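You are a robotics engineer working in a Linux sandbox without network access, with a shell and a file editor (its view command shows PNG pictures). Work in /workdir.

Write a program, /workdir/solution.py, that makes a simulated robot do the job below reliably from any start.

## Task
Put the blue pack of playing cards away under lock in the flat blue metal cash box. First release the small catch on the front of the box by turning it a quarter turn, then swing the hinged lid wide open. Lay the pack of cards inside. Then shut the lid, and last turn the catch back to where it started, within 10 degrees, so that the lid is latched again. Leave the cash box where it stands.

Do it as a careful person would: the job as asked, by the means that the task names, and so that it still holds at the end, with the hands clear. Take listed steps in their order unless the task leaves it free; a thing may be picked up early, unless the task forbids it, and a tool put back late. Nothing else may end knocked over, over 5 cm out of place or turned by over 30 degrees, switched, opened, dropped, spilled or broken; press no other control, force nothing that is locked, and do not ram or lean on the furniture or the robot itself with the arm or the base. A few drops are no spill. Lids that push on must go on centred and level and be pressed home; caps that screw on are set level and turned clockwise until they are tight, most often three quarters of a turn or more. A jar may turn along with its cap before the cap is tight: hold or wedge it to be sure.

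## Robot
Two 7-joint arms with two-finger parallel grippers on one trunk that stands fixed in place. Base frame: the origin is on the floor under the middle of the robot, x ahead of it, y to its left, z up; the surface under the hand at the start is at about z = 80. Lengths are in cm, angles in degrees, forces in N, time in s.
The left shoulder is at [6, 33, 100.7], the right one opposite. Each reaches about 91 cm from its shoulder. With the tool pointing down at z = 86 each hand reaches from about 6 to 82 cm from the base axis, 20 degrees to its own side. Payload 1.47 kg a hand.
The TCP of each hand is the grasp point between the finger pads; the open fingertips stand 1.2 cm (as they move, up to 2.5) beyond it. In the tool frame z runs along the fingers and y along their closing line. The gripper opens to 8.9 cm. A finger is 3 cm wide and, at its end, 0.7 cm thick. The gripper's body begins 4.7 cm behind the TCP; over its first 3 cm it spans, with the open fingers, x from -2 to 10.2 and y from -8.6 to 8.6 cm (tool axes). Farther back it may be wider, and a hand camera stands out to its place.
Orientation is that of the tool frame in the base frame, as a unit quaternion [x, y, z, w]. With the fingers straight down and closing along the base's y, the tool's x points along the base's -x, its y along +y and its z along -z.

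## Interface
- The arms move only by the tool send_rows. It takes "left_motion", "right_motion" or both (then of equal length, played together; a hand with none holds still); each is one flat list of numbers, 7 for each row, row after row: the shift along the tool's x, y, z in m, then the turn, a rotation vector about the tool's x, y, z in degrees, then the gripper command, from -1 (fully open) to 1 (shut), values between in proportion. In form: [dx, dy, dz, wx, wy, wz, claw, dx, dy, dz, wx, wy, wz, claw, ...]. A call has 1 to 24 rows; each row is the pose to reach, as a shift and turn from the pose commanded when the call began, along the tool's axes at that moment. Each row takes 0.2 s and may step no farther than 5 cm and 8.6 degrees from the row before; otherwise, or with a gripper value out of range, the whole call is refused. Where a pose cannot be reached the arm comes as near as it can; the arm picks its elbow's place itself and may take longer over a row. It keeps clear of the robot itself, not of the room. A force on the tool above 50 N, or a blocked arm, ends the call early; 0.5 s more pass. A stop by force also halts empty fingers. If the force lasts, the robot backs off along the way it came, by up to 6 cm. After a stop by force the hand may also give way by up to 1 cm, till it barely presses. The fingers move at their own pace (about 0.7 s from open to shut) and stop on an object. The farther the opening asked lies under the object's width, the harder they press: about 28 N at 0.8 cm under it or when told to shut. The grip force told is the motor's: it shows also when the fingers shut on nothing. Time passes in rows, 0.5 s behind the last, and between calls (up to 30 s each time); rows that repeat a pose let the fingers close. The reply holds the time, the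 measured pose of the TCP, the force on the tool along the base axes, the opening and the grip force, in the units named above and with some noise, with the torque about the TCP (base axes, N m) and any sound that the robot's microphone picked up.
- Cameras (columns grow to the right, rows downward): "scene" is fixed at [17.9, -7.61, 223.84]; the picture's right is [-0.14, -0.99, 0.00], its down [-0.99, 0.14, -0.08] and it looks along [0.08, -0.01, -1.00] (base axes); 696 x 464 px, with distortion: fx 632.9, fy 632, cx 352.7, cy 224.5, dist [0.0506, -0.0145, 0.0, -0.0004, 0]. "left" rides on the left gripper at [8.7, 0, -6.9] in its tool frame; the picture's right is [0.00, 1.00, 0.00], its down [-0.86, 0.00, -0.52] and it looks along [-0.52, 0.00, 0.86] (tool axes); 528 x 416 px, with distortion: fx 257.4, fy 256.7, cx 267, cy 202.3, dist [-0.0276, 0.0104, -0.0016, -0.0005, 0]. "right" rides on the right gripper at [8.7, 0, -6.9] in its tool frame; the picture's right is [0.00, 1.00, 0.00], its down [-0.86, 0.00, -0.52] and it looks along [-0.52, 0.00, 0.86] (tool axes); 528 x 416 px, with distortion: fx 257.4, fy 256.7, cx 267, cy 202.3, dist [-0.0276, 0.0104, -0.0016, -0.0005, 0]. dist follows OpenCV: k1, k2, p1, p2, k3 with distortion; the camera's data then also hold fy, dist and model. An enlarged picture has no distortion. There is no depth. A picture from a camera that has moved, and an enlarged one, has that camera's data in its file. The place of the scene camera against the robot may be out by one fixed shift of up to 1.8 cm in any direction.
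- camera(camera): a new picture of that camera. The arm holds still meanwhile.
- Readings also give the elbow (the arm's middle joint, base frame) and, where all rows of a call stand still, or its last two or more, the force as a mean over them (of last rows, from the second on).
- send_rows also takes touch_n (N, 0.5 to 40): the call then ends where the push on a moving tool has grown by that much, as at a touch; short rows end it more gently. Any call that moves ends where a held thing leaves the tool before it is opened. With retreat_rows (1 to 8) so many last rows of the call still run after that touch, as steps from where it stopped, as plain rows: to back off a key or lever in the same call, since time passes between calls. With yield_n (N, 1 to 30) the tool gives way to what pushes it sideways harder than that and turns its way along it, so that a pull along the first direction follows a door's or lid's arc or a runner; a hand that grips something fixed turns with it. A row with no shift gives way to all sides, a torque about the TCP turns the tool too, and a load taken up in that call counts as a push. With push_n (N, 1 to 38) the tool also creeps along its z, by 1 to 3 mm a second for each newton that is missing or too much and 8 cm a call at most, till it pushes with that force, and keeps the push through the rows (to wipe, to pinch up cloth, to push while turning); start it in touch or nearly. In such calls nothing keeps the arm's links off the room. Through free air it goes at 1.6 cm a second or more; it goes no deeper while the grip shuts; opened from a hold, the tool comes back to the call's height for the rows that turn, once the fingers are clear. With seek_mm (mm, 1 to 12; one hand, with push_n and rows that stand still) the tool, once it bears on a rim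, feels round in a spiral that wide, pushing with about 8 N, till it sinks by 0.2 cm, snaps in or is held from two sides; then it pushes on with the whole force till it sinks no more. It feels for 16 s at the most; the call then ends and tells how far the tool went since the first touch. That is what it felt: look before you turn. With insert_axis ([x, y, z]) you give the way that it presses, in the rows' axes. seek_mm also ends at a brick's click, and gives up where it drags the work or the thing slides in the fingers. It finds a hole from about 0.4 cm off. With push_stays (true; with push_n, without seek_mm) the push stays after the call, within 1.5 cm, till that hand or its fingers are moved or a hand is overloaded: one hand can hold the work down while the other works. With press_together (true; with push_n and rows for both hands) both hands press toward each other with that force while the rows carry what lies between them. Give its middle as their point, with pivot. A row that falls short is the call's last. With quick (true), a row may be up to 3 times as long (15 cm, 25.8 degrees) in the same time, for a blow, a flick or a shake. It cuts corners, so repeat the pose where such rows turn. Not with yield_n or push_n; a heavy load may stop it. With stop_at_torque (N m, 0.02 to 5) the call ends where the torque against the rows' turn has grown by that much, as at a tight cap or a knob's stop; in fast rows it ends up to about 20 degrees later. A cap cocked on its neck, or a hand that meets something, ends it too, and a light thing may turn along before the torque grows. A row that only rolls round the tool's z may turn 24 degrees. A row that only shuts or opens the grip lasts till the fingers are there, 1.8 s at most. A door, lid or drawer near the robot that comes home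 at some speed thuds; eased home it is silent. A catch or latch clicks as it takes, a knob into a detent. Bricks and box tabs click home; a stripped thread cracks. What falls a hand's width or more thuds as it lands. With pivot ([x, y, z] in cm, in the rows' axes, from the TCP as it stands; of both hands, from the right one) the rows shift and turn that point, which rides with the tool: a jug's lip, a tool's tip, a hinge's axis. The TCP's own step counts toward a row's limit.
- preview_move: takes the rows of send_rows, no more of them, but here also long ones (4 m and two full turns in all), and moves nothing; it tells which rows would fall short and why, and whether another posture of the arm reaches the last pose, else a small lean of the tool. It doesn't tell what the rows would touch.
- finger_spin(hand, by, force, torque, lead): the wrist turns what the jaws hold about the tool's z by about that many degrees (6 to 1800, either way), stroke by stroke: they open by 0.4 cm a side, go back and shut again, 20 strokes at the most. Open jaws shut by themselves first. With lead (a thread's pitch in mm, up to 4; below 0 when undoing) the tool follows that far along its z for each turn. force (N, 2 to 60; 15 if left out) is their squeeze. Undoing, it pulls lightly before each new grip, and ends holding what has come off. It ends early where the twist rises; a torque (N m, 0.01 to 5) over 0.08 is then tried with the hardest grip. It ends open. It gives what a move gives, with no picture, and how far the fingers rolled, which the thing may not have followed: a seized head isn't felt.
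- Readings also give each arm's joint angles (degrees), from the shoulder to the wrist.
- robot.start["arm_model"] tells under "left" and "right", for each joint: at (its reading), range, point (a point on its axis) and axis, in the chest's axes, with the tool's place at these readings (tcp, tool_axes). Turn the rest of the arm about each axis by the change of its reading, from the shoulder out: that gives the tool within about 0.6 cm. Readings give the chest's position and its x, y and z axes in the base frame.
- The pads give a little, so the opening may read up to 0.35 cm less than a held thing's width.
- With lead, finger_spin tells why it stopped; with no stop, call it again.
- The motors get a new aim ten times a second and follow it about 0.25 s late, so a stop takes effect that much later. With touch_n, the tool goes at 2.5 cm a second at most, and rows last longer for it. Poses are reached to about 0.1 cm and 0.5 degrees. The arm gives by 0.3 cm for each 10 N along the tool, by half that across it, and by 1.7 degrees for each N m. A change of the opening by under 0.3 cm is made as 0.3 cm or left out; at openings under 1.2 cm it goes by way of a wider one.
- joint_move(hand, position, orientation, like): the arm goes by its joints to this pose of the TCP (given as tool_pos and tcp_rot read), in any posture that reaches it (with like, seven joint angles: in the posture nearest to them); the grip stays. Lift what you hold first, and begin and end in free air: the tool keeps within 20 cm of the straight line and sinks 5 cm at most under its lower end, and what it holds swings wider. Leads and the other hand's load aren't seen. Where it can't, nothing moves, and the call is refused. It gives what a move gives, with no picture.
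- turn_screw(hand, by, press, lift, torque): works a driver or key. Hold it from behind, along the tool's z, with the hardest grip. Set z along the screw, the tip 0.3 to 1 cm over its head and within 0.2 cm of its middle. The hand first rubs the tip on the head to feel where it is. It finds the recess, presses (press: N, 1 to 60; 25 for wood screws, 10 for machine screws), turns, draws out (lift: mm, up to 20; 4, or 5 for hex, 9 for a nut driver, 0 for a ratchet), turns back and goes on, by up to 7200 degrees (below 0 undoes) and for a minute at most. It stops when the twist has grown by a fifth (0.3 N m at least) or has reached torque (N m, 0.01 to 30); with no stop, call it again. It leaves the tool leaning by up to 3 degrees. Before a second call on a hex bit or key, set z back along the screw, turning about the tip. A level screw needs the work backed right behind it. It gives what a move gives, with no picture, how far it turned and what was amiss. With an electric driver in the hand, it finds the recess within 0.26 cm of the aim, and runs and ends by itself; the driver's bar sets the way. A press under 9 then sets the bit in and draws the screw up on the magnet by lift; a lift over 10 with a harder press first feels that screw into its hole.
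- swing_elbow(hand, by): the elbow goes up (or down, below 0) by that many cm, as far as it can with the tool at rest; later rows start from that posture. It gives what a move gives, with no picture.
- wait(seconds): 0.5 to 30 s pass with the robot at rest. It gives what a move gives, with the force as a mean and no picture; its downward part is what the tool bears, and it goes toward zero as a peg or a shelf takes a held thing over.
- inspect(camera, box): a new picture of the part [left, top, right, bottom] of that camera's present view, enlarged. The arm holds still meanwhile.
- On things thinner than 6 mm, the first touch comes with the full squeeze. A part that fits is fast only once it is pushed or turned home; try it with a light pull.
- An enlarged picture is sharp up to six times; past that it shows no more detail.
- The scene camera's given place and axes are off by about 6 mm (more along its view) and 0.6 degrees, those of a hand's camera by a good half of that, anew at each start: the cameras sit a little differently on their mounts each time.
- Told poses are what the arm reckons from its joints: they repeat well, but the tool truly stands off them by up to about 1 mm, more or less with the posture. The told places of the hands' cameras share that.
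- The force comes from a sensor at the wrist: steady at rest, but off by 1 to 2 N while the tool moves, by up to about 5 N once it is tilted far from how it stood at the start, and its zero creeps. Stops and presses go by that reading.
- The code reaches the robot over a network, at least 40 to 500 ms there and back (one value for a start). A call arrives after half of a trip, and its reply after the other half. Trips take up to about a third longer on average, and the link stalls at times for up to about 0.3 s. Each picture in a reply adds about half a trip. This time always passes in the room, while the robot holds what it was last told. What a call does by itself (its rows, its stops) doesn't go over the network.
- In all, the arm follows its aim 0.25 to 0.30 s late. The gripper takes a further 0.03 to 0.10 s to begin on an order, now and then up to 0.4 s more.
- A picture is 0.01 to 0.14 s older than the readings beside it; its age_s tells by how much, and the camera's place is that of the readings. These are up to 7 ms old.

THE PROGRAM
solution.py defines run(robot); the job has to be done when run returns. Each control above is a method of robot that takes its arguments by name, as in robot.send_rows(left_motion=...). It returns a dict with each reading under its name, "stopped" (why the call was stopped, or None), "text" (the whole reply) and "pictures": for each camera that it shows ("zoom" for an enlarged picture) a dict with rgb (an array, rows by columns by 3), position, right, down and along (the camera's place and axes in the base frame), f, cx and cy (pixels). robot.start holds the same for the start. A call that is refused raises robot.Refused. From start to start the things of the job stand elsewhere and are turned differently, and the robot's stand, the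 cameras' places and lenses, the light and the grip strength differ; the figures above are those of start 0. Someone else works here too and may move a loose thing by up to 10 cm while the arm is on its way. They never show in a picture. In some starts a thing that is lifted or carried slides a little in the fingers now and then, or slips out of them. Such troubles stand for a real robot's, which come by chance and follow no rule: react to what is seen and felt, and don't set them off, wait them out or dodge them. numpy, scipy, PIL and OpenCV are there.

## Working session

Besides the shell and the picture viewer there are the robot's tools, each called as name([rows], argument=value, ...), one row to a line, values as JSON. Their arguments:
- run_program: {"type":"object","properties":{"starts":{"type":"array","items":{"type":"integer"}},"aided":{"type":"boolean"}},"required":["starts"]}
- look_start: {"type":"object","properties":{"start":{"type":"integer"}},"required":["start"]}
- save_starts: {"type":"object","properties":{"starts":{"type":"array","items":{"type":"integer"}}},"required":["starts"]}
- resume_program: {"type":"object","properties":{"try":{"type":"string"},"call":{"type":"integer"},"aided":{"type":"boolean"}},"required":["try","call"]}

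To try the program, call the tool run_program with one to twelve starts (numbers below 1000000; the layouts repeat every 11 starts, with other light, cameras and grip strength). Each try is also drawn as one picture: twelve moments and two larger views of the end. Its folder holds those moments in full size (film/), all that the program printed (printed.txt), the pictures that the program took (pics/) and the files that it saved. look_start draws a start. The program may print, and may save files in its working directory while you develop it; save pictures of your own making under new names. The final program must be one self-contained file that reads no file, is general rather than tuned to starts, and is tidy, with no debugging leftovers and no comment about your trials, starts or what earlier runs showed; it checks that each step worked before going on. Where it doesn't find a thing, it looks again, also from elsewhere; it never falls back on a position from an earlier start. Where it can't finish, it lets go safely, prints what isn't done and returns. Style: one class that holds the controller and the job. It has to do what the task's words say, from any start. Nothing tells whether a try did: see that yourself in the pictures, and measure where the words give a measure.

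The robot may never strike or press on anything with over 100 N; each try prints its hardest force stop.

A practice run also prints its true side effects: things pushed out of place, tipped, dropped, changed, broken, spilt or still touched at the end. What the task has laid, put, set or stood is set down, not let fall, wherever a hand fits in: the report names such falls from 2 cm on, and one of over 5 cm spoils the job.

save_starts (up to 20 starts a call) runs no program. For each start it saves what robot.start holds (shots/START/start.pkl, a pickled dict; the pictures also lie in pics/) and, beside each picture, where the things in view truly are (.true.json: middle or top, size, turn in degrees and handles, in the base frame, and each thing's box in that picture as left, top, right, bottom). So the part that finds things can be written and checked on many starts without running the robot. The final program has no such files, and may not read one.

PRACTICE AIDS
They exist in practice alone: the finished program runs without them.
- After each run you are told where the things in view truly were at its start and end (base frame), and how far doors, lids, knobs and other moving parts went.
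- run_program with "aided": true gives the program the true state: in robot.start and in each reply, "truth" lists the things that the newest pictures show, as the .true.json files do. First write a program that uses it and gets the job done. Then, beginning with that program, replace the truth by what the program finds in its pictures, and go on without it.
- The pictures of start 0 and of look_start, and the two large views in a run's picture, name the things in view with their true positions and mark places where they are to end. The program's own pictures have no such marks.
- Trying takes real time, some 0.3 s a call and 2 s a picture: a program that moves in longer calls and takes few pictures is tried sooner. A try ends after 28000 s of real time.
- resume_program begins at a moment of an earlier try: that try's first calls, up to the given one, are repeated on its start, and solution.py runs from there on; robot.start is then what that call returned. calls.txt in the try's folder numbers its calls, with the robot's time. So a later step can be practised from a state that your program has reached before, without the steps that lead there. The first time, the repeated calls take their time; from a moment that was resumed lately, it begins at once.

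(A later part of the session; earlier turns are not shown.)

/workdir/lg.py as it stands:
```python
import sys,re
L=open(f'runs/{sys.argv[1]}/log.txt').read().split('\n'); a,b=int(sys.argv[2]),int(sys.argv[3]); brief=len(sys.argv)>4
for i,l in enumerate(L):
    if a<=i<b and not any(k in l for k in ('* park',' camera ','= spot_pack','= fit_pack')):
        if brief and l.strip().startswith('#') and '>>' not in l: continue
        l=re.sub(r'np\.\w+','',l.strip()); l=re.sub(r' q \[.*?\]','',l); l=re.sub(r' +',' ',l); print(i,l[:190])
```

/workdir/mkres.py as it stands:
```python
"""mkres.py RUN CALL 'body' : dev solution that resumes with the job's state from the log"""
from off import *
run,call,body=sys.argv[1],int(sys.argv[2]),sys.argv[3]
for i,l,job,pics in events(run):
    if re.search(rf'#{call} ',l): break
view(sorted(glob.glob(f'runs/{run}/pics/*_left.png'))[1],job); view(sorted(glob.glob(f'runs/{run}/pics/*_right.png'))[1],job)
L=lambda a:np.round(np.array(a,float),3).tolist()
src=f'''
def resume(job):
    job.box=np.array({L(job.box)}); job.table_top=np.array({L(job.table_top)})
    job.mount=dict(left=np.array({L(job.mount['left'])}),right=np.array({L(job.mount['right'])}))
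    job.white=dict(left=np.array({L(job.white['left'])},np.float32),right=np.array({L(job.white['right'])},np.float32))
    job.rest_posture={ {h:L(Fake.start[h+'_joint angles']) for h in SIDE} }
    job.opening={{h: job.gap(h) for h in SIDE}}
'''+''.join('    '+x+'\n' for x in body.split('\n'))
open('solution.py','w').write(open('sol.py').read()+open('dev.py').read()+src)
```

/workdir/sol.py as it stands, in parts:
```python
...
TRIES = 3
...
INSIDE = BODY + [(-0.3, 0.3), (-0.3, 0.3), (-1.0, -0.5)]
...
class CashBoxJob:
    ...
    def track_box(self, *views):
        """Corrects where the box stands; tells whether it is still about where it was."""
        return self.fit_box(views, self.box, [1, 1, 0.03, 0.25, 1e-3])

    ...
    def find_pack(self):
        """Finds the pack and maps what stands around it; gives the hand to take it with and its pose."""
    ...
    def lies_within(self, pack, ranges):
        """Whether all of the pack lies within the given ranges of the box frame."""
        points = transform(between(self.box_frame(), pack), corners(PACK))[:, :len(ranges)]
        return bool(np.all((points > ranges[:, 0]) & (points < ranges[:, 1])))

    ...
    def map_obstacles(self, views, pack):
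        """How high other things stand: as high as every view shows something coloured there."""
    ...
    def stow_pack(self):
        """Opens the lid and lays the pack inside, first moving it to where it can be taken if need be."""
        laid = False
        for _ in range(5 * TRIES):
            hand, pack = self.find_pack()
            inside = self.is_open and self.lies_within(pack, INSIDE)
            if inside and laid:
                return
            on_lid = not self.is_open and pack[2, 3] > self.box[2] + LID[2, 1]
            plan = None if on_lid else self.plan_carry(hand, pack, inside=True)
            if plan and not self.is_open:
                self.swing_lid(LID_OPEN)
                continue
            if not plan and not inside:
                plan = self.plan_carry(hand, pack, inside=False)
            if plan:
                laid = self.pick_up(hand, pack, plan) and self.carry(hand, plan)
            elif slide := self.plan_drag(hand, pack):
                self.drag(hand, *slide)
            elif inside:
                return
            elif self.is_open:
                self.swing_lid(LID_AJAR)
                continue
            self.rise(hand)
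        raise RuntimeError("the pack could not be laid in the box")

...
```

```bash
cd /workdir && sed -n 348,776p sol.py
```

```text
        places = pixels.reshape(len(pixels), -1, 2).clip(-1e4, 1e4).astype(np.float32)
        values = cv2.remap(image, places, None, cv2.INTER_LINEAR, borderValue=(np.nan,) * 3)
        return values.reshape(pixels.shape[:-1] + image.shape[2:])

    def project(self, view, points):
        return self.pixels(view, self.sight(self.camera(view), points))

    def colours(self, view, points):
        return self.sample(view["rgb"], self.project(view, points))

    def covered(self, view, parts, margin):
        """The pixels that convex parts cover, with so many more all round."""
        mask = np.zeros(view["rgb"].shape[:2], np.uint8)
        for part in parts:
            hull = cv2.convexHull(self.project(view, part).clip(-1e4, 1e4).round().astype(np.int32))
            cv2.fillConvexPoly(mask, hull, 1)
        return cv2.dilate(mask, disc(margin)) > 0

    # ------------------------------------------------------------------ the cash box

    @property
    def table(self):
        return self.box[2] + BODY[2, 0]

    @property
    def lid_angle(self):
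        return self.box[4]

    @property
    def is_open(self):
        return self.lid_angle > LID_OPEN / 2

    def box_frame(self, box=None):
        x, y, z, yaw, _ = self.box if box is None else box
        return shift(x, y, z) @ turn("z", yaw)

    def lid_frame(self, angle, box=None):
        return self.box_frame(box) @ shift(*HINGE) @ turn("y", angle) @ shift(*-HINGE)

    def box_corners(self, box):
        """The corners of body, lid and lip, eight each."""
        lid = self.lid_frame(box[4], box)
        return np.array([transform(self.box_frame(box), corners(BODY)),
                         transform(lid, corners(LID)), transform(lid, corners(LIP))])

    def outline(self, view, camera, parts):
        """Points of the box's outline, as blends of its corners, and their outward directions."""
        sights = self.sight(camera, parts)
        hulls = [cv2.convexHull(part.astype(np.float32), returnPoints=False)[:, 0] for part in sights]
        blends, normals, sides = [], [], []
        for index, hull in enumerate(hulls):
            starts, edges = sights[index, hull], sights[index, np.roll(hull, -1)] - sights[index, hull]
            lengths = np.linalg.norm(edges, axis=1)
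            outward = edges[:, ::-1] * [1, -1] / lengths[:, None]
            sides.append((outward, np.sum(starts * outward, axis=1)))
            for first, second, length, normal in zip(hull, np.roll(hull, -1), lengths, outward):
                count = min(int(length * view["f"] / 4), 150)
                blend = np.zeros((count,) + parts.shape[:2])
                blend[:, index, second] = (np.arange(count) + 0.5) / max(count, 1)
                blend[:, index, first] = 1 - blend[:, index, second]
                blends.append(blend)
                normals.append(np.tile(normal, (count, 1)))
        blends, normals = np.concatenate(blends), np.concatenate(normals)
        points = np.tensordot(blends, parts, 2)
        beyond = self.sight(camera, points) + normals * 1.5 / view["f"]
        free = np.all([(beyond @ outward.T > offset).any(axis=1) for outward, offset in sides], axis=0)
        if camera[2, 3] < self.table + 1.5:  # the table's edge hides the foot of the box
            free &= points[:, 2] > self.table + 0.3
        return blends[free], normals[free]

    def trace_outline(self, view, camera, parts, reach):
        """Looks across the expected outline, `reach` pixels each way, for where the blue ends."""
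        blends, normals = self.outline(view, camera, parts)
        if not len(blends):
            return blends, normals, np.zeros((0, 2)), np.zeros(0, bool)
        expected = self.pixels(view, self.sight(camera, np.tensordot(blends, parts, 2)))
        offsets = np.arange(-reach - 3, reach + 3.1, 0.5)
        across = expected[:, None] + offsets[:, None] * normals[:, None]
        along = (normals[:, ::-1] * [1, -1])[:, None]
        profile = np.mean([self.sample(view["rgb"], across + side * along) for side in (-1, 0, 1)], axis=0)
        inner, outer = profile[:, 1:-11], profile[:, 11:-1]
        contrast = np.linalg.norm(profile[:, 7:-3] - profile[:, 3:-7], axis=2)
        before, here, after = contrast[:, :-2], contrast[:, 1:-1], contrast[:, 2:]
        drop = blueness(inner) - blueness(outer)
        edge = (here >= before) & (here >= after) & (drop > 0.12) & (blueness(outer) < 0.15)
        score = np.where(edge & (outer.max(axis=2) > 38), here * drop, 0)
        best = np.arange(len(score)), score.argmax(axis=1)
        found = score[best] > 3
        peak = 0.25 * (after - before)[best] / np.maximum((2 * here - before - after)[best], 1e-6)
        seen = expected + np.where(found, offsets[best[1] + 6] + peak, 0)[:, None] * normals
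        visible = found | (outer[:, 2 * reach].max(axis=1) > 38)  # neither hidden nor against the dark
        return blends[visible], normals[visible], seen[visible], found[visible]

    def fit_box(self, views, box, spread, mount_spread=MOUNT_FIXED):
        """Fits the box, and the cameras' mounts if they are left free, to its outline in the views.

        The result is kept only if enough of the outline bears out each number with a wide spread.
        """
        def cameras(state):
            mounts = {LEFT: state[5:11], RIGHT: state[11:]}
            return [self.camera(view, mounts[view["hand"]]) for view in views]

        def errors(state):
            parts = self.box_corners(state[:5])
            return np.concatenate([
                np.sum((self.pixels(view, self.sight(camera, np.tensordot(blends, parts, 2))) - seen) * normals, axis=1)
                for view, camera, (blends, normals, seen, _) in zip(views, cameras(state), traces)])

        state = guess = np.concatenate([box, self.mount[LEFT], self.mount[RIGHT]])
        for reach in (18, 12, 8, 5, 3, 2, 2):
            traces = [self.trace_outline(view, camera, self.box_corners(state[:5]), reach)
                      for view, camera in zip(views, cameras(state))]
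            found = np.concatenate([trace[3] for trace in traces])
            if found.sum() < 20:
                return False
            state, slopes = improve(errors, state, guess, np.concatenate([spread, mount_spread, mount_spread]),
                                    found / 4, max(reach / 4, 0.5))
        bearing = np.square(slopes[:, np.flatnonzero(np.greater_equal(spread, 1))])
        support = bearing[found & (np.abs(errors(state)) < 1.5)].sum(axis=0) / bearing.sum(axis=0)
        if support.min() < 0.3:
            return False
        self.box = np.append(state[:4], np.clip(state[4], 0, LID_OPEN))
        self.mount = {LEFT: state[5:11], RIGHT: state[11:]}
        return True

    def spot_box(self, views):
        """The best guess at the box from pictures alone: a blue rectangle of its size, facing the robot."""
        top = self.box[2] + (BODY if self.is_open else LID)[2, 1]
        blue = np.fmin.reduce([blueness(self.colours(view, at_height(MAP, top))) for view in views])
        blue = np.nan_to_num(np.clip((blue - 0.14) / 0.06, -1, 1)).astype(np.float32)
        patch = at_height(np.stack(np.mgrid[-18:18.1:CELL, -18:18.1:CELL], axis=-1), 0)
        half = np.ptp(LID[:2], axis=1) / 2
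        guesses = []
        for yaw in range(-40, 41, 4):
            outside = (np.abs(transform(turn("z", -yaw), patch)[..., :2]) - half).max(axis=-1)
            shape = (outside < 0) * 1.0 - ((outside > 0) & (outside < 3))
            score = cv2.filter2D(blue, -1, shape, borderType=cv2.BORDER_CONSTANT)
            x, y = MAP.reshape(-1, 2)[score.argmax()] - half[0] * turn("z", yaw)[:2, 0]
            guesses.append((score.max(), [x, y, self.box[2], yaw, self.lid_angle]))
        return np.array(max(guesses)[1])

    def find_box(self, mount_spread=MOUNT_FIXED):
        for views in self.searches():
            if self.fit_box(views, self.spot_box(views), [3, 3, 0.05, 5, 0.5], mount_spread):
                return
        raise RuntimeError("the cash box was not found")

    def track_box(self, *views):
        """Corrects where the box stands; tells whether it is still about where it was."""
        return self.fit_box(views, self.box, [1, 1, 0.03, 0.25, 1e-3])

    def track_lid(self, hand, guess):
        """Measures the lid's angle in a new picture; tells whether it is near the guess."""
        return self.fit_box([self.look(hand)], np.append(self.box[:4], guess), [0.1, 0.1, 0.02, 0.1, 3])

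    def survey(self):
        """Finds the box and looks at it from many sides, which also shows how the cameras sit."""
        for _ in range(TRIES):
            self.find_box(MOUNT_LOOSE)
            views = self.overview()
            top = transform(self.box_frame(), [BOX_MIDDLE, 0, LID[2, 1]])
            for hand in (RIGHT, LEFT):
                views += [self.look_at(hand, top, heading * SIDE[hand], pitch, 28)
                          for heading, pitch in ((90, 90), (45, 85), (0, 90), (0, 60))]
                self.park(hand)
            box = np.array([*self.box[:2], TABLE_HEIGHT - BODY[2, 0], self.box[3], 0])
            self.mount = {hand: np.zeros(6) for hand in SIDE}
            if self.fit_box(views, box, [3, 3, 0.2, 5, 1e-3], MOUNT_LOOSE):
                back, left, right = (self.find_edge(views, heading) for heading in (0, 90, -90))
                self.table_top = np.array([(0, BOX_MIDDLE + back), (-right, left)])
                return
        raise RuntimeError("the cash box could not be measured")

    def find_edge(self, views, heading):
        """How far the table goes from the box's middle: to the sharpest straight fall in brightness."""
        plane = np.stack(np.mgrid[15:60:CELL, -9:20], axis=-1) * [1, -1 if heading > 0 else 1]
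        frame = self.box_frame() @ shift(BOX_MIDDLE) @ turn("z", heading)
        points = transform(frame, at_height(plane, BODY[2, 0]))
        light = np.log(np.hstack([self.colours(view, points).mean(axis=-1) for view in views]) + 5)
        fall = np.ma.median(np.ma.masked_invalid(light[:-2] - light[2:]), axis=1).filled(0)
        return plane[fall.argmax() if fall.max() > 0.05 else -1, 0, 0] - CELL

    # ------------------------------------------------------------------ the pack

    def supports(self, cell):
        """Planes that the pack may lie on, each a frame and a grid: the table, and the lid or slopes on the rim."""
        (front, back), (right, left) = self.table_top
        whole = np.stack(np.mgrid[front - 6:back + 3:cell, right - 6:left + 6:cell], axis=-1)
        if self.is_open:
            frames = [shift(0, side, BODY[2, 1]) @ turn("x", slope) for side in BODY[1] for slope in (-50, 50)]
        else:
            frames = [shift(z=LID[2, 1])]
        part = np.stack(np.mgrid[-6:23:cell, -16:16:cell], axis=-1)
        return [(shift(z=BODY[2, 0]), whole)] + [(frame, part) for frame in frames]

    def spot_pack(self, views):
        """Seeks the pack's face wherever it may lie; gives the best match and the pose."""
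        cell, fine = 0.25, 4
        layers = []
        for view, (frame, grid) in itertools.product(views, self.supports(cell)):
            frame = self.box_frame() @ frame @ shift(z=PACK_THICKNESS)
            rgb = self.colours(view, transform(frame, at_height(grid, 0)))
            blue = cv2.blur((blueness(rgb) > 0.05) * 1.0, (21, 21)) > 0.6
            layers.append((frame, grid.reshape(-1, 2), np.nan_to_num(self.face.feature(rgb, cell)), blue))
        patch = at_height(np.stack(np.mgrid[-99.5:100, -99.5:100], axis=-1) * cell / fine, 0)
        best = (0, np.eye(4))
        for yaw in range(0, 360, 8):
            x, y, _ = np.moveaxis(transform(turn("z", -yaw), patch), -1, 0)
            area = ((np.abs(x) < self.face.width) & (np.abs(y) < self.face.length))[fine // 2::fine, fine // 2::fine]
            shape = cv2.GaussianBlur(self.face.pattern(x, y), (0, 0), 2.5)
            shape = cv2.resize(shape, area.shape, interpolation=cv2.INTER_AREA)
            shape = (shape - shape[area].mean()) * area / shape[area].std() / area.sum()
            for frame, spots, image, blue in layers:
                mean, square = (cv2.filter2D(values, -1, area / area.sum()) for values in (image, image * image))
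                match = blue * cv2.filter2D(image, -1, shape) / np.sqrt(np.abs(square - mean * mean) + 0.03 ** 2)
                if match.max() > best[0]:
                    best = (match.max(), frame @ shift(*spots[match.argmax()]) @ turn("z", yaw))
        return best

    def fit_pack(self, pose, views, spread):
        """Fits the pack's pose to the look of its face; gives the pose and how well each view matches."""
        cell = 0.08
        feature, pattern, width, length, *_ = self.face
        grid = at_height(np.stack(np.mgrid[-width:width + 0.01:cell, -length:length + 0.01:cell], axis=-1), 0)
        units = np.array([1, 1, 1, 10, 10, 10])

        def plain(image):
            ground = np.ma.filled(np.ma.median(np.ma.masked_invalid(image[::4, ::4])), 0)
            image = cv2.GaussianBlur(np.nan_to_num(image - ground), (0, 0), blur / cell)[::2, ::2].ravel()
            return (image - image.mean()) / np.hypot(image.std(), 0.01)

        def seen(state):
            points = transform(pose @ screw(state * units), grid)
            return np.array([plain(feature(self.colours(view, points), cell)) for view in views])

        state = np.zeros(6)
        for blur in (0.5, 0.5, 0.5, 0.35, 0.35, 0.25, 0.25, 0.15, 0.15, 0.15):
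            model = plain(pattern(grid[..., 0], grid[..., 1]))
            state, _ = improve(lambda trial: (seen(trial) - model).ravel(), state, np.zeros(6), spread / units, 0.05, 1.0)
        return pose @ screw(state * units), seen(state) @ model / len(model)

    def check_pack(self, hand, pose, spread):
        """The pack's pose by a new picture, or None if it is no longer near the given one."""
        pose, (match,) = self.fit_pack(pose, [self.look(hand)], spread)
        return pose if match > self.face.shaded else None

    def measure_pack(self, views):
        """The pack's pose, if its face shows well in the last view and in one more; else None."""
        _, pose = self.spot_pack(views)
        fits = [self.fit_pack(pose, [view], ANYHOW) for view in views]
        clear = [view for view, (_, (match,)) in zip(views, fits) if match > self.face.good]
        if len(clear) < 2 or clear[-1] is not views[-1]:
            return None
        pose, matches = self.fit_pack(max(fits, key=lambda fit: fit[1][0])[0], clear, ANYHOW)
        if pose[2, 2] > np.cos(np.radians(6)):  # it lies flat
            pose = levelled(pose)
        return pose if matches.min() > self.face.good else None

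    def find_pack(self):
        """Finds the pack and maps what stands around it; gives the hand to take it with and its pose."""
        for views in self.searches():
            for self.face in (FRONT, BACK):
                match, pose = self.spot_pack(views)
                if match < self.face.rough:
                    continue
                x, y = pose[:2, 3]
                hand = LEFT if y > max(self.box[1], 0) + 6 else RIGHT
                self.park(LEFT if hand == RIGHT else RIGHT)
                close = [self.look_at(hand, [x, y + aside * SIDE[hand], self.table], 0, 70, 44) for aside in (12, -10)]
                close.append(self.look_at(hand, [min(x, 56), y, self.table], 0, 88, 38))
                pose = self.measure_pack(close)
                if pose is not None:
                    self.map_obstacles(views + close, pose)
                    return hand, pose
        raise RuntimeError("the pack of cards was not found")

    def lies_within(self, pack, ranges):
        """Whether all of the pack lies within the given ranges of the box frame."""
        points = transform(between(self.box_frame(), pack), corners(PACK))[:, :len(ranges)]
        return bool(np.all((points > ranges[:, 0]) & (points < ranges[:, 1])))

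    # ------------------------------------------------------------------ planning

    def map_obstacles(self, views, pack):
        """How high other things stand: as high as every view shows something coloured there."""
        known = [*self.box_corners(self.box), transform(pack, corners(PACK))]
        shapes = []
        for view in views:
            rgb = cv2.GaussianBlur(view["rgb"], (0, 0), 1)
            coloured = (np.ptp(rgb, axis=2) / (rgb.max(axis=2) + 20) > 0.33) | (blueness(rgb) > 0.12)
            shape = cv2.morphologyEx(coloured.astype(np.float32), cv2.MORPH_CLOSE, disc(5))
            shape[np.isnan(rgb[..., 0]) | self.covered(view, known, 3)] = np.nan
            shapes.append(shape)
        standing = np.ones(MAP.shape[:2], bool)
        self.obstacles = np.zeros(MAP.shape[:2])
        for height in range(1, 20):
            points = at_height(MAP, self.table + height)
            votes = np.array([self.sample(shape, self.project(view, points)) for view, shape in zip(views, shapes)])
            standing &= ~(votes < 0.5).any(axis=0) & ((votes >= 0.5).sum(axis=0) >= (2 if height == 1 else 1))
            self.obstacles[ndimage.binary_opening(standing, np.ones((3, 3)))] = self.table + height + 0.5

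    @staticmethod
    def cells(points):
        index = np.round((points[..., :2] - MAP[0, 0]) / CELL).astype(int).clip(0, np.subtract(MAP.shape[:2], 1))
        return index[..., 0], index[..., 1]

    def terrain(self, lid_angle, pack=None):
        """Height maps, grown by each of the margins; given the pack, without what it lies on."""
        heights = self.obstacles.copy()
        walls = surface(BODY, 0.3)
        walls = walls[np.isclose(walls[:, :2, None], BODY[:2]).any(axis=(1, 2))]
        lock = surface([(-2, 2), (-2, 2), BODY[2]], 0.3)
        lid = np.vstack([surface(LID, 0.3), surface(LIP, 0.3)])
        points = np.vstack([transform(self.box_frame(), np.vstack([walls, lock])),
                            transform(self.lid_frame(lid_angle), lid)])
        np.maximum.at(heights, self.cells(points), points[:, 2])
        heights[transform(np.linalg.inv(self.box_frame()), at_height(MAP, 0))[..., 0] >= self.table_top[0, 1]] = np.inf
        if pack is not None:
            heights[heights < transform(pack, corners(PACK))[:, 2].min() + 1] = 0
        return [cv2.dilate(heights, disc(round(margin / CELL))) + margin for margin in MARGINS]

    def clearance(self, terrain, poses, shape):
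        """The widest margin that the shape keeps at all the poses."""
        points = np.vstack([transform(pose, shape) for pose in poses])
        cells = self.cells(points)
        return max([0.0] + [margin for margin, heights in zip(MARGINS, terrain)
                            if np.all(points[:, 2] > heights[cells])])

    @staticmethod
    def hand_shape(gap):
        """Points on the hand, in the tool frame."""
        blocks = [[(-3.8, 3.8), (-5.4, 5.4), (-16, -4.6)], [(-5, 5), (-5, 5), (-28, -16)],
                  [(3.8, 11), (-1.5, 1.5), (-12, -7)], [(-6, -3.8), (-1.6, 1.6), (-12, -8.3)]]
        return np.vstack([surface(block, 1.5) for block in blocks + finger_blocks(gap)])

    def route(self, hand, terrain, start, end, shape, lowest):
        """The lowest clear way that rises from start, goes across and comes to lie above end."""
        def raised(pose, z):
            return shift(z=z - transform(pose, shape)[:, 2].min()) @ pose

        beside = [transform(self.box_frame(), [x, SIDE[hand] * 22, 0]) for x in (BOX_MIDDLE, 3)]
        detours = [[]] + [[shift(*(spot - pose[:3, 3])) @ pose] for spot in beside for pose in (start, end)]
        for lift, detour in itertools.product(np.arange(lowest, 28, 2.0), detours):
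            stations = [raised(pose, self.table + lift) for pose in (start, *detour, end)]
            needed = np.clip(self.clearance(terrain, [stations[0], stations[-1]], shape), MARGINS[0], 1.5)
            if self.clearance(terrain, self.lines(hand, stations, 1.5), shape) >= needed:
                return stations
        return None

    def approach(self, hand, terrain, end):
        """A clear way within reach for the empty hand to come above the end pose and down to it, or None."""
        stations = self.route(hand, terrain, self.aim[hand], end, self.hand_shape(FULL_GAP), 16)
        if stations and self.in_reach(hand, self.lines(hand, [self.aim[hand], *stations, end])):
            return stations
        return None

    def strain(self, hand, pose):
        """A cost for how far the hand leans and how near its wrist comes to the end of its roll."""
        roll = SIDE[hand] * self.heading(hand, pose)
        slant = np.degrees(np.arccos(min(1.0, -pose[2, 2])))
        return 0.25 * slant + 0.02 * abs(roll) + 0.3 * max(0, -25 - roll, roll - 270)

    def grasps(self, hand, pack, terrain):
        """Clear ways to take the pack across its width, best first: cost, the tool's pose and the opening."""
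        floor = transform(pack, corners(PACK))[:, 2].min()
        ranked = []
        for opening in (FULL_GAP, LOOSE_GAP):
            shape = self.hand_shape(opening)
            for flip, lean, offset in itertools.product((0, 180), (0, 15, -15, -30, -42), (0, 1.3, -1.3, 2.5, -2.5)):
                sine, cosine = np.sin(np.radians(lean)), np.cos(np.radians(lean))
                rise = 1.96 * cosine + 1.5 * abs(sine) + 0.3 - PACK_THICKNESS
                pose = pack @ turn("z", 90 + flip) @ shift(offset + 1.2 * sine, 0, rise) @ turn("y", 180 + lean)
                lowest = transform(pose, shape[shape[:, 2] < -3])[:, 2].min()
                room = self.clearance(terrain, [pose], shape)
                if room and lowest > floor + 1.5 and pose[2, 2] < -0.6:
                    cost = 10 / room + self.strain(hand, pose) + 1.5 * abs(offset) + (opening < FULL_GAP)
                    ranked.append((cost, pose, opening))
        return sorted(ranked, key=itemgetter(0))

    def resting_places(self, hand, grasp, held, shape, terrains, inside):
        """Clear places for the held pack, best first, in the box or on the table beside it."""
        spots = [(BOX_MIDDLE, 0), (BOX_MIDDLE, 3)] if inside else [(BOX_MIDDLE, 21), (BOX_MIDDLE, 23), (12, 23)]
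        height = BODY[2, 0] + PACK_THICKNESS + BOX_FLOOR * inside
        ranked = []
        for (x, y), yaw in itertools.product(spots, range(0, 360, 15)):
            place = self.box_frame() @ shift(x, y * SIDE[hand], height) @ turn("z", yaw)
            pose = place @ np.linalg.inv(held)
            room = min(self.clearance(terrain, [pose], shape) for terrain in terrains)
            if room and self.lies_within(place, self.table_top):
                change = abs(self.heading(hand, pose) - self.heading(hand, grasp))
                ranked.append((20 / room + self.strain(hand, pose) + 0.02 * change + 0.1 * y, place))
        return [place for _, place in sorted(ranked, key=itemgetter(0))]

    def plan_carry(self, hand, pack, inside):
        """How to bring the pack into the open box, or aside to where the lid won't cover it; or None."""
        lid_angle = LID_OPEN if inside else self.lid_angle
        terrain = self.terrain(lid_angle)
        terrains = [terrain] if inside else [terrain, self.terrain(LID_OPEN)]
        for _, grasp, opening in self.grasps(hand, pack, self.terrain(lid_angle, pack))[:24]:
            held = between(grasp, pack)
            shape = np.vstack([self.hand_shape(LOOSE_GAP), transform(held, surface(PACK, 1.0))])
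            places = self.resting_places(hand, grasp, held, shape, terrains, inside)
            way_in = places and self.approach(hand, terrain, grasp)
            for place in places[:4] if way_in else []:
                end = place @ np.linalg.inv(held)
                way_out = self.route(hand, terrain, grasp, end, shape, 3)
                if way_out and self.in_reach(hand, self.lines(hand, [self.aim[hand], *way_in, grasp, *way_out, end])):
                    return Carry(way_in, opening, held, way_out, place)
        return None

    def plan_drag(self, hand, pack):
        """How to slide the pack to where the fingers fit round it: way, first and last pose; or None."""
        terrain = self.terrain(self.lid_angle, pack)
        face, shape = surface([*PACK[:2], (0, 0)], 0.5), self.hand_shape(0)
        flat = levelled(pack)
        flat[2, 3] = transform(pack, corners(PACK))[:, 2].min() + PACK_THICKNESS
        slides = []
        for length, heading in itertools.product((3, 5, 8), range(0, 360, 30)):
            slide = length * turn("z", heading)[:3, 0]
            way = [shift(*part * slide) @ flat for part in (0.6, 0.8, 1)]
            if self.lies_within(way[-1], self.table_top) and self.clearance(terrain, way, face):
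                slides += [(cost + 0.5 * length + 0.2 * slide[0], slide) for cost, _, _ in self.grasps(hand, way[-1], terrain)[:1]]
        for _, slide in sorted(slides, key=itemgetter(0))[:4]:
            ranked = []
            for yaw, lean in itertools.product(range(0, 360, 30), (0, 20, -20)):
                first = (shift(*pack[:3, 3]) @ turn("z", yaw) @ turn("y", 180 + lean)
                         @ shift(1.5 * np.sign(lean), 0, -SHUT_TIP))
                room = self.clearance(terrain, [shift(*part * slide) @ first for part in np.linspace(0, 1, 6)], shape)
                if room:
```

```bash
cd /workdir && python lg.py 022_start17 0 160
```

```text
0 * find_pack
3 #1 send_ r 4 [35.96, -27.96, 115.85] F [0.5, 0.2, -0.8] gap 8.88
4 #2 joint r 0 [35.97, -28.0, 116.01] F [0.7, -0.2, -0.8] gap 8.88
5 #3 send_ r 2 [35.97, -27.99, 116.01] F [0.7, -0.2, -0.8] gap 8.88
10 #6 send_ r 7 [45.63, -8.4, 109.16] F [0.5, -0.1, -0.3] gap 8.88
12 #8 send_ r 7 [45.42, 13.63, 109.09] F [0.7, -0.4, -0.4] gap 8.88
14 #10 send_ r 4 [49.55, 3.71, 108.22] F [0.2, -0.3, -0.7] gap 8.88
22 #12 send_ r 11 [30.46, -27.73, 109.23] F [0.7, -0.3, -0.7] gap 8.88
24 #14 send_ r 7 [30.58, -5.82, 109.17] F [0.8, -0.1, -0.6] gap 8.88
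26 #16 send_ r 5 [42.88, -15.88, 108.17] F [0.6, -0.1, -0.5] gap 8.88
33 = find_pack [right,<[ 49.28 -15.6 82.16] yaw -97.3 tilt 0.0>] (12.6s) ('truth', [49.2, -15.5, 81.3], 82.0, 180)
34 * plan_carry right <[ 49.28 -15.6 82.16] yaw -97.3 tilt 0.0>
35 #18 preview every row is in reach
36 #19 preview every row is in reach
37 = plan_carry [[<[ 42.88 -15.88 97.36] yaw -179.9 tilt 2.0>,<[ 49.28 -15.6 97.3 ] yaw 172.7 tilt 0.0>],8.90,<[ 0. -0. 0.36] yaw -90.0 tilt 0.0>,[<[ 49.28 -15.6 89.26] yaw 172.7 tilt 0.0>,<[50
38 * pick_up right <[ 49.28 -15.6 82.16] yaw -97.3 tilt 0.0> [[<[ 42.88 -15.88 97.36] yaw -179.9 tilt 2.0>,<[ 49.28 -15.6 97.3 ] yaw 172.7 tilt 0.0>],8.90,<[ 0. -0. 0.36] yaw -90.0 tilt 0.0>,[<
39 #20 send_ r 5 [49.32, -15.53, 97.28] F [0.3, 0.0, -0.6] gap 8.88
40 #21 send_ r 2 [49.28, -15.49, 97.29] F [0.6, -0.1, -0.5] gap 8.88
41 #22 send_ r 20 [49.22, -15.53, 89.56] F [0.7, 0.0, -0.7] gap 8.88
42 * check_pack right <[ 49.28 -15.6 82.16] yaw -97.3 tilt 0.0> [1,1,0.05,0.50,0.50,5]
45 = check_pack <[ 49.28 -15.65 82.16] yaw -97.5 tilt 0.0> (0.2s) ('truth', [49.2, -15.5, 81.3], 82.0, 180)
46 #24 send_ r 11 [49.27, -15.68, 86.42] F [0.4, -0.2, -0.4] gap 8.88 >>["stopped in row 10 (right hand): the force on the tool changed by as much as was asked; the commanded pose now lies on t
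47 = pick_up False (0.2s)
48 * rise right
49 #25 send_ r 3 [49.18, -15.75, 96.0] F [0.4, -0.1, -1.1] gap 8.88
50 #26 send_ r 7 [45.69, -15.62, 109.94] F [0.8, -0.1, -0.9] gap 8.88
51 #27 send_ r 2 [45.7, -15.62, 109.99] F [0.7, -0.3, -0.7] gap 8.88
52 * find_pack
55 #28 send_ r 5 [35.99, -28.01, 115.93] F [0.9, 0.2, -1.2] gap 8.88
56 #29 joint r 0 [36.02, -28.0, 116.12] F [0.5, 0.0, -0.7] gap 8.88
57 #30 send_ r 2 [36.02, -27.99, 116.0] F [0.3, -0.3, -0.8] gap 8.88
62 #33 send_ r 5 [38.81, -14.79, 109.1] F [0.8, 0.2, -0.3] gap 8.88
64 #35 send_ r 7 [38.7, 7.29, 109.02] F [0.6, -0.1, -0.4] gap 8.88
66 #37 send_ r 5 [49.52, -2.8, 108.15] F [0.8, 0.2, -0.2] gap 8.88
74 #39 send_ r 9 [30.44, -27.76, 109.32] F [0.4, 0.3, -0.9] gap 8.88
76 #41 send_ r 7 [30.52, -5.81, 109.24] F [0.6, 0.1, -0.6] gap 8.88
78 #43 send_ r 5 [42.92, -15.73, 108.05] F [0.3, -0.4, -0.3] gap 8.88
85 = find_pack [right,<[ 49.28 -15.62 82.15] yaw -97.9 tilt 0.0>] (12.9s) ('truth', [49.2, -15.5, 81.3], 82.0, 180)
86 * plan_carry right <[ 49.28 -15.62 82.15] yaw -97.9 tilt 0.0>
87 #45 preview every row is in reach
88 #46 preview every row is in reach
89 = plan_carry [[<[ 42.92 -15.73 97.37] yaw -179.9 tilt 2.0>,<[ 49.28 -15.62 97.3 ] yaw 172.1 tilt 0.0>],8.90,<[0. 0. 0.36] yaw -90.0 tilt 0.0>,[<[ 49.28 -15.62 89.26] yaw 172.1 tilt 0.0>,<[50
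90 * pick_up right <[ 49.28 -15.62 82.15] yaw -97.9 tilt 0.0> [[<[ 42.92 -15.73 97.37] yaw -179.9 tilt 2.0>,<[ 49.28 -15.62 97.3 ] yaw 172.1 tilt 0.0>],8.90,<[0. 0. 0.36] yaw -90.0 tilt 0.0>,[<
91 #47 send_ r 5 [49.27, -15.65, 97.25] F [0.2, -0.2, -0.7] gap 8.88
92 #48 send_ r 2 [49.26, -15.65, 97.27] F [0.4, 0.3, -0.4] gap 8.88
93 #49 send_ r 20 [49.31, -15.61, 89.54] F [0.6, -0.2, -0.6] gap 8.88
94 * check_pack right <[ 49.28 -15.62 82.15] yaw -97.9 tilt 0.0> [1,1,0.05,0.50,0.50,5]
97 = check_pack <[ 49.32 -15.65 82.15] yaw -97.6 tilt 0.0> (0.1s) ('truth', [49.2, -15.5, 81.3], 82.0, 180)
98 #51 send_ r 11 [49.32, -15.65, 86.46] F [0.6, -0.1, 0.0] gap 8.88 >>["stopped in row 10 (right hand): the force on the tool changed by as much as was asked; the commanded pose now lies on th
99 = pick_up False (0.1s)
100 * rise right
101 #52 send_ r 3 [49.27, -15.7, 95.97] F [0.5, 0.0, -0.9] gap 8.88
102 #53 send_ r 7 [45.71, -15.59, 110.01] F [0.5, 0.0, -0.9] gap 8.88
103 #54 send_ r 2 [45.71, -15.54, 109.96] F [0.6, -0.1, -0.4] gap 8.88
104 * find_pack
107 #55 send_ r 5 [35.9, -28.01, 115.95] F [0.8, 0.1, -0.6] gap 8.88
108 #56 joint r 0 [36.03, -28.0, 116.07] F [0.6, -0.3, -0.6] gap 8.88
109 #57 send_ r 2 [36.02, -27.98, 116.03] F [0.7, -0.4, -0.5] gap 8.88
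114 #60 send_ r 5 [38.69, -14.68, 109.16] F [0.7, -0.2, 0.0] gap 8.88
116 #62 send_ r 7 [38.77, 7.28, 109.12] F [0.7, 0.2, -0.3] gap 8.88
118 #64 send_ r 5 [49.49, -2.89, 108.08] F [0.2, -0.2, -0.6] gap 8.88
126 #66 send_ r 9 [30.52, -27.78, 109.17] F [1.1, 0.2, -0.2] gap 8.88
128 #68 send_ r 7 [30.53, -5.74, 109.14] F [0.6, 0.3, -0.3] gap 8.88
130 #70 send_ r 5 [42.86, -15.9, 108.21] F [0.4, -0.2, -0.3] gap 8.88
137 = find_pack [right,<[ 49.29 -15.61 82.12] yaw -97.7 tilt 0.0>] (13.1s) ('truth', [49.2, -15.5, 81.3], 82.0, 180)
138 * plan_carry right <[ 49.29 -15.61 82.12] yaw -97.7 tilt 0.0>
139 #72 preview every row is in reach
140 #73 preview every row is in reach
141 = plan_carry [[<[ 42.86 -15.9 97.37] yaw 179.9 tilt 2.0>,<[ 49.29 -15.61 97.3 ] yaw 172.3 tilt 0.0>],8.90,<[ 0. -0. 0.36] yaw -90.0 tilt 0.0>,[<[ 49.29 -15.61 89.26] yaw 172.3 tilt 0.0>,<[50
142 * pick_up right <[ 49.29 -15.61 82.12] yaw -97.7 tilt 0.0> [[<[ 42.86 -15.9 97.37] yaw 179.9 tilt 2.0>,<[ 49.29 -15.61 97.3 ] yaw 172.3 tilt 0.0>],8.90,<[ 0. -0. 0.36] yaw -90.0 tilt 0.0>,[<
143 #74 send_ r 5 [49.35, -15.6, 97.25] F [0.0, -0.1, -0.4] gap 8.88
144 #75 send_ r 2 [49.34, -15.61, 97.24] F [0.6, -0.1, -0.7] gap 8.88
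145 #76 send_ r 20 [49.29, -15.54, 89.52] F [0.4, -0.5, -0.3] gap 8.88
146 * check_pack right <[ 49.29 -15.61 82.12] yaw -97.7 tilt 0.0> [1,1,0.05,0.50,0.50,5]
149 = check_pack <[ 49.33 -15.64 82.12] yaw -97.7 tilt 0.1> (0.1s) ('truth', [49.2, -15.5, 81.3], 82.0, 180)
150 #78 send_ r 11 [49.34, -15.63, 86.44] F [0.3, -0.5, 0.0] gap 8.88 >>["stopped in row 10 (right hand): the force on the tool changed by as much as was asked; the commanded pose now lies on th
151 = pick_up False (0.2s)
152 * rise right
153 #79 send_ r 3 [49.22, -15.73, 96.02] F [0.0, -0.3, -0.7] gap 8.88
154 #80 send_ r 7 [45.65, -15.66, 109.98] F [1.0, -0.1, -0.6] gap 8.88
155 #81 send_ r 2 [45.66, -15.64, 109.97] F [0.6, 0.1, -0.3] gap 8.88
156 * find_pack
159 #82 send_ r 5 [36.17, -27.94, 116.0] F [0.7, -0.4, -0.5] gap 8.88
```

```bash
cd /workdir && cat runs/021_start17/printed.txt | cut -c1-250 | head -30; sed -n '690,700p' runs/021_start17/calls.txt | cut -c1-200; tail -3 runs/021_start17/calls.txt | cut -c1-200; tail -12 solution.py; grep -n "DROP" runs/021_start17/log.txt | cut -c1-100; grep -n "fit_box" runs/021_start17/log.txt | tail -3 | cut -c1-200
```

```text
drop 0.5 -90 -> [ 8.24 -0.11 -1.6 ] -88.0 0 [6.6, 9.2, 1.9] call 68 recovered in 46
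drop -0.6 -90 -> [  7.04 -20.91  -1.9 ] 102.0 180 [6.6, 9.2, 1.9] call 142 recovered in 44
drop 1.5 -90 -> [ 9.14 -4.31 -1.6 ] 90.0 0 [6.6, 9.2, 1.9] call 216 recovered in 46
drop 0.6 -135 -> [ 9.14 -8.11  1.1 ] -134.0 31 [6.6, 9.2, 1.9] call 292 recovered in 68
drop 2.5 -135 -> [ 9.04 -7.81  0.9 ] -124.0 31 [6.6, 9.2, 1.9] call 388 recovered in 44
drop -1 -135 -> [ 8.64 -0.01 -1.6 ] -89.0 0 [6.6, 9.2, 1.9] call 460 recovered in 44
drop 1 -170 -> [ 7.94 -9.11  1.1 ] -180.0 39 [6.6, 9.2, 1.9] call 532 recovered in 45
drop -1 -170 -> [  8.54 -14.61   1.2 ] -180.0 50 [6.6, 9.2, 1.9] call 607 File "solution.py", line 1126, in run
    if 'resume' in globals(): resume(job)
                              ~~~~~~^^^^^
  File "solution.py", line 1144, in resume
    job.stow_pack(); print('recovered in',_calls[0]-n)
    ~~~~~~~~~~~~~^^
  File "solution.py", line 848, in stow_pack
    hand, pack = self.find_pack()
                 ~~~~~~~~~~~~~~^^
  File "solution.py", line 1105, in g
    try: r = f(self, *a, **k)
             ~^^^^^^^^^^^^^^^
  File "solution.py", line 606, in find_pack
    raise RuntimeError("the pack of cards was not found")
RuntimeError: the pack of cards was not found

690 1029.6 s send_rows
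691 1033.5 s send_rows
692 1034.8 s send_rows
693 1035.8 s send_rows
694 1041.3 s send_rows
695 1045.8 s send_rows
696 1046.8 s send_rows
697 1047.0 s camera
698 1048.7 s send_rows
699 1049.6 s joint_move
700 1050.6 s send_rows
746 1126.6 s send_rows
747 1127.8 s joint_move
748 1129.2 s send_rows
    job.white=dict(left=np.array([195.0, 193.0, 179.0],np.float32),right=np.array([171.0, 165.0, 150.0],np.float32))
    job.rest_posture={'left': [73.8, -22.9, -29.8, 89.4, -11.9, 110.4, -138.2], 'right': [51.1, -12.1, -13.7, 86.3, -3.1, 105.6, -143.2]}
    job.opening={h: job.gap(h) for h in SIDE}
    CASES=[(4,-170,8.6),(-2,-150,8.6),(-0.3,-110,8.6),(-2,-100,8.6),(0.3,-80,8.6),(-0.5,-140,8.6),(-2.5,-180,8.6)]
    job.stow_pack()
    for dv,yaw,u in CASES:
        hand,pack=job.find_pack(); plan=job.plan_carry(hand,pack,True)
        assert job.pick_up(hand,pack,plan)
        job.move(hand,shift(z=7)@job.aim[hand])
        job.move(hand,job.box_frame()@shift(u,-12.2+dv,6.2)@turn('z',yaw)@np.linalg.inv(plan.held)); job.grip(hand,8.5); job.rise(hand)
        n=_calls[0]; job.look(hand); P=_truth.get('pack of cards'); log('DROP',dv,yaw,P); print('drop',dv,yaw,'->',transform(np.linalg.inv(job.box_frame()),P['centre']),P['yaw'],P['tilt'],P['size'],'call',n,end=' ')
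        job.stow_pack(); print('recovered in',_calls[0]-n)
141:DROP 0.5 -90 {'name': 'pack of cards', 'centre': [49.9, -6.4, 81.3], 'size': [6.6, 9.2, 1.9], 'y
287:DROP -0.6 -90 {'name': 'pack of cards', 'centre': [48.7, -27.2, 81.0], 'size': [6.6, 9.2, 1.9], 
435:DROP 1.5 -90 {'name': 'pack of cards', 'centre': [50.8, -10.6, 81.3], 'size': [6.6, 9.2, 1.9], '
583:DROP 0.6 -135 {'name': 'pack of cards', 'centre': [50.8, -14.4, 84.0], 'size': [6.6, 9.2, 1.9], 
772:DROP 2.5 -135 {'name': 'pack of cards', 'centre': [50.7, -14.1, 83.8], 'size': [6.6, 9.2, 1.9], 
916:DROP -1 -135 {'name': 'pack of cards', 'centre': [50.3, -6.3, 81.3], 'size': [6.6, 9.2, 1.9], 'y
1060:DROP 1 -170 {'name': 'pack of cards', 'centre': [49.6, -15.4, 84.0], 'size': [6.6, 9.2, 1.9], '
1207:DROP -1 -170 {'name': 'pack of cards', 'centre': [50.2, -20.9, 84.1], 'size': [6.6, 9.2, 1.9], 
```

View /workdir/runs/022_start17/film.png

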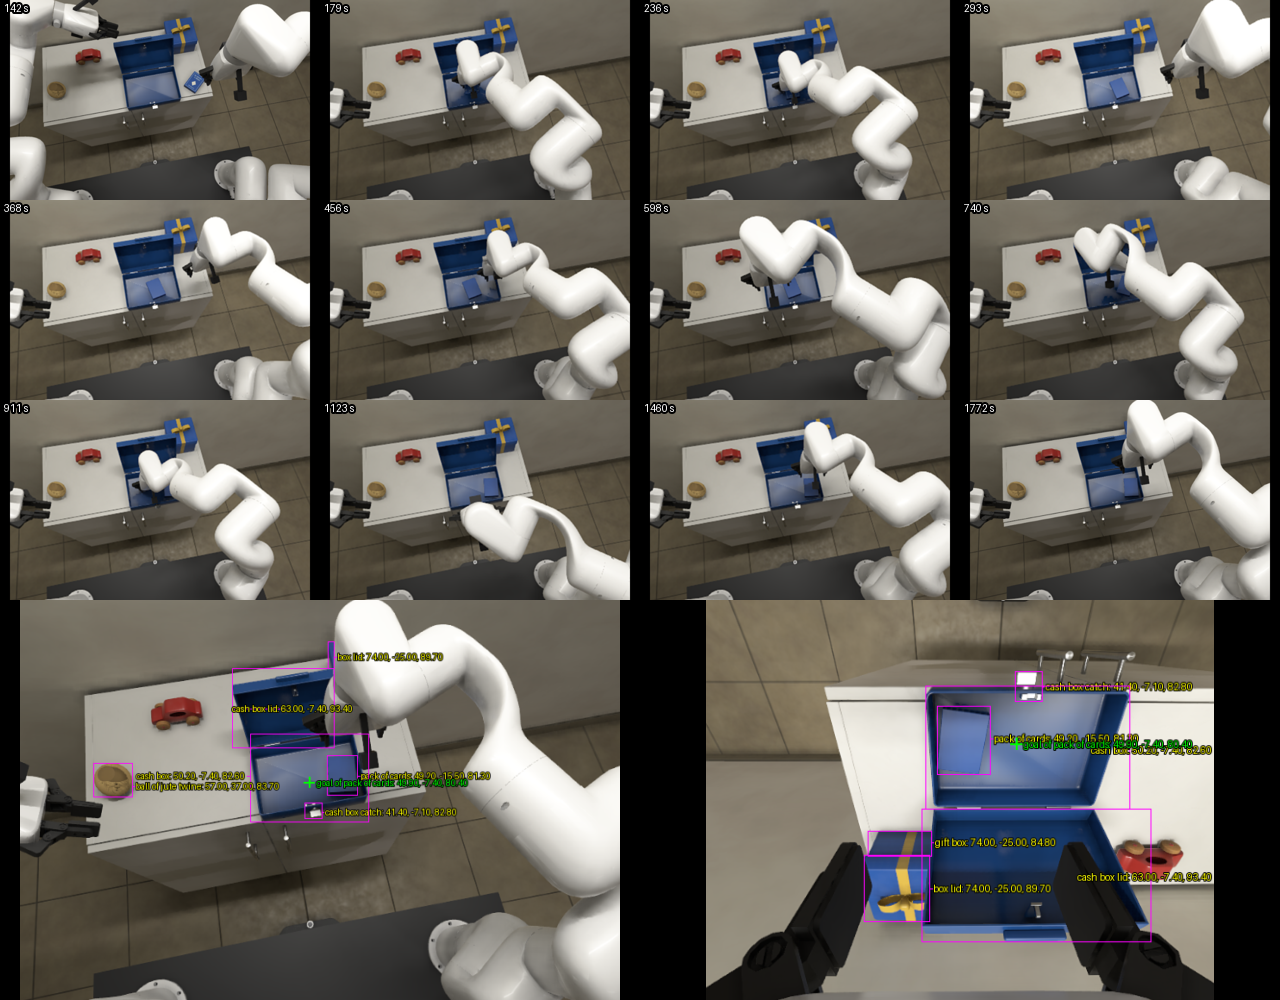

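```bash
cd /workdir && cat > ed10.py <<'EOF'
s=open('sol.py').read()
def rep(a,b):
    global s
    assert s.count(a)==1,(s.count(a),a)
    s=s.replace(a,b)
rep('''                if pose is not None:
                    self.map_obstacles(views + close, pose)
''','''                if pose is not None:
                    self.track_box(*views, *close)
                    self.map_obstacles(views + close, pose)
''')
rep('''        laid = False
        for _ in range(5 * TRIES):
            hand, pack = self.find_pack()
            inside = self.is_open and self.lies_within(pack, INSIDE)
            if inside and laid:
                return
''','''        laid, found_inside = False, 0
        for _ in range(5 * TRIES):
            hand, pack = self.find_pack()
            inside = self.is_open and self.lies_within(pack, INSIDE)
            found_inside += inside
            if inside and (laid or found_inside > TRIES):
                return
''')
open('sol.py','w').write(s)
EOF
python ed10.py && python mkres.py 018_start17 89 "CASES=[(-1,-170,8.6),(4,-170,8.6),(-2,-150,8.6),(-0.3,-110,8.6),(-2,-100,8.6),(0.3,-80,8.6),(-0.5,-140,8.6),(-2.5,-180,8.6)]
$(cat body1.txt)" && tail -18 solution.py | cut -c1-200
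```

```text
        else: job.run()
    except Exception: log(_tb.format_exc()); print(_tb.format_exc()[-600:])

def resume(job):
    job.box=np.array([41.66, -6.29, 82.9, 0.01, 104.82]); job.table_top=np.array([[0.0, 41.1], [-28.0, 50.5]])
    job.mount=dict(left=np.array([0.14, -0.5, 0.52, 0.01, -0.1, -0.04]),right=np.array([-0.06, -0.02, -0.13, -0.14, 0.39, 0.05]))
    job.white=dict(left=np.array([195.0, 193.0, 179.0],np.float32),right=np.array([171.0, 165.0, 150.0],np.float32))
    job.rest_posture={'left': [73.8, -22.9, -29.8, 89.4, -11.9, 110.4, -138.2], 'right': [51.1, -12.1, -13.7, 86.3, -3.1, 105.6, -143.2]}
    job.opening={h: job.gap(h) for h in SIDE}
    CASES=[(-1,-170,8.6),(4,-170,8.6),(-2,-150,8.6),(-0.3,-110,8.6),(-2,-100,8.6),(0.3,-80,8.6),(-0.5,-140,8.6),(-2.5,-180,8.6)]
    job.stow_pack()
    for dv,yaw,u in CASES:
        hand,pack=job.find_pack(); plan=job.plan_carry(hand,pack,True)
        assert job.pick_up(hand,pack,plan)
        job.move(hand,shift(z=7)@job.aim[hand])
        job.move(hand,job.box_frame()@shift(u,-12.2+dv,6.2)@turn('z',yaw)@np.linalg.inv(plan.held)); job.grip(hand,8.5); job.rise(hand)
        n=_calls[0]; job.look(hand); P=_truth.get('pack of cards'); log('DROP',dv,yaw,P); print('drop',dv,yaw,'->',transform(np.linalg.inv(job.box_frame()),P['centre']),P['yaw'],P['tilt'],P['size'],'c
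        job.stow_pack(); print('recovered in',_calls[0]-n)
```

resume_program(try="018_start17", call=89, aided=true)

```text
start 17: the program ran to its end; ended at 359 s after 120 calls; force stops 0; side effects: none; picture: runs/023_start17/film.png
truly, at the start (base frame, cm): cash box catch middle [41.5, -6.0, 83.3], turned to 0.0 degrees (shut 0.0, open 90.0); cash box lid middle [49.6, -6.2, 87.5], turned to -0.0 degrees (shut 0.0, open 105.0); pack of cards middle [49.9, -27.5, 80.9], turned -137.0 degrees; cash box middle [50.3, -6.2, 82.6], turned -90.0 degrees
truly, at the end (base frame, cm): cash box catch middle [41.5, -5.9, 82.8], turned to 90.0 degrees (shut 0.0, open 90.0); cash box lid middle [63.1, -6.2, 93.4], turned to 105.0 degrees (shut 0.0, open 105.0); pack of cards middle [51.3, -20.7, 84.6], turned -170.0 degrees; cash box top [50.0, -6.2, 80.4], turned -90.0 degrees; ball of jute twine middle [57.0, 37.0, 83.7], turned 90.0 degrees; cash box middle [50.3, -6.2, 82.6], turned -90.0 degrees
truly, parts that move: cash box catch turns from 0 (shut) to 90 (open) degrees: 0 at the start, 0 to 90 on the way, 90 at the end; cash box lid turns from 0 (shut) to 105 (open) degrees: -0 at the start, -0 to 105 on the way, 105 at the end; right stock cupboard door turns from 0 (shut) to 108 (open) degrees: 0 at the start, 0 to 0 on the way, 0 at the end
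drop -1 -170 -> [  9.74 -14.43   1.71] -170.0 64 [6.6, 9.2, 1.9] call 68 File "solution.py", line 1145, in run
    if 'resume' in globals(): resume(job)
                              ~~~~~~^^^^^
  File "solution.py", line 1163, in resume
    job.stow_pack(); print('recovered in',_calls[0]-n)
    ~~~~~~~~~~~~~^^
  File "solution.py", line 867, in stow_pack
    hand, pack = self.find_pack()
                 ~~~~~~~~~~~~~~^^
  File "solution.py", line 1124, in g
    try: r = f(self, *a, **k)
             ~^^^^^^^^^^^^^^^
  File "solution.py", line 623, in find_pack
    raise RuntimeError("the pack of cards was not found")
RuntimeError: the pack of cards was not found
```

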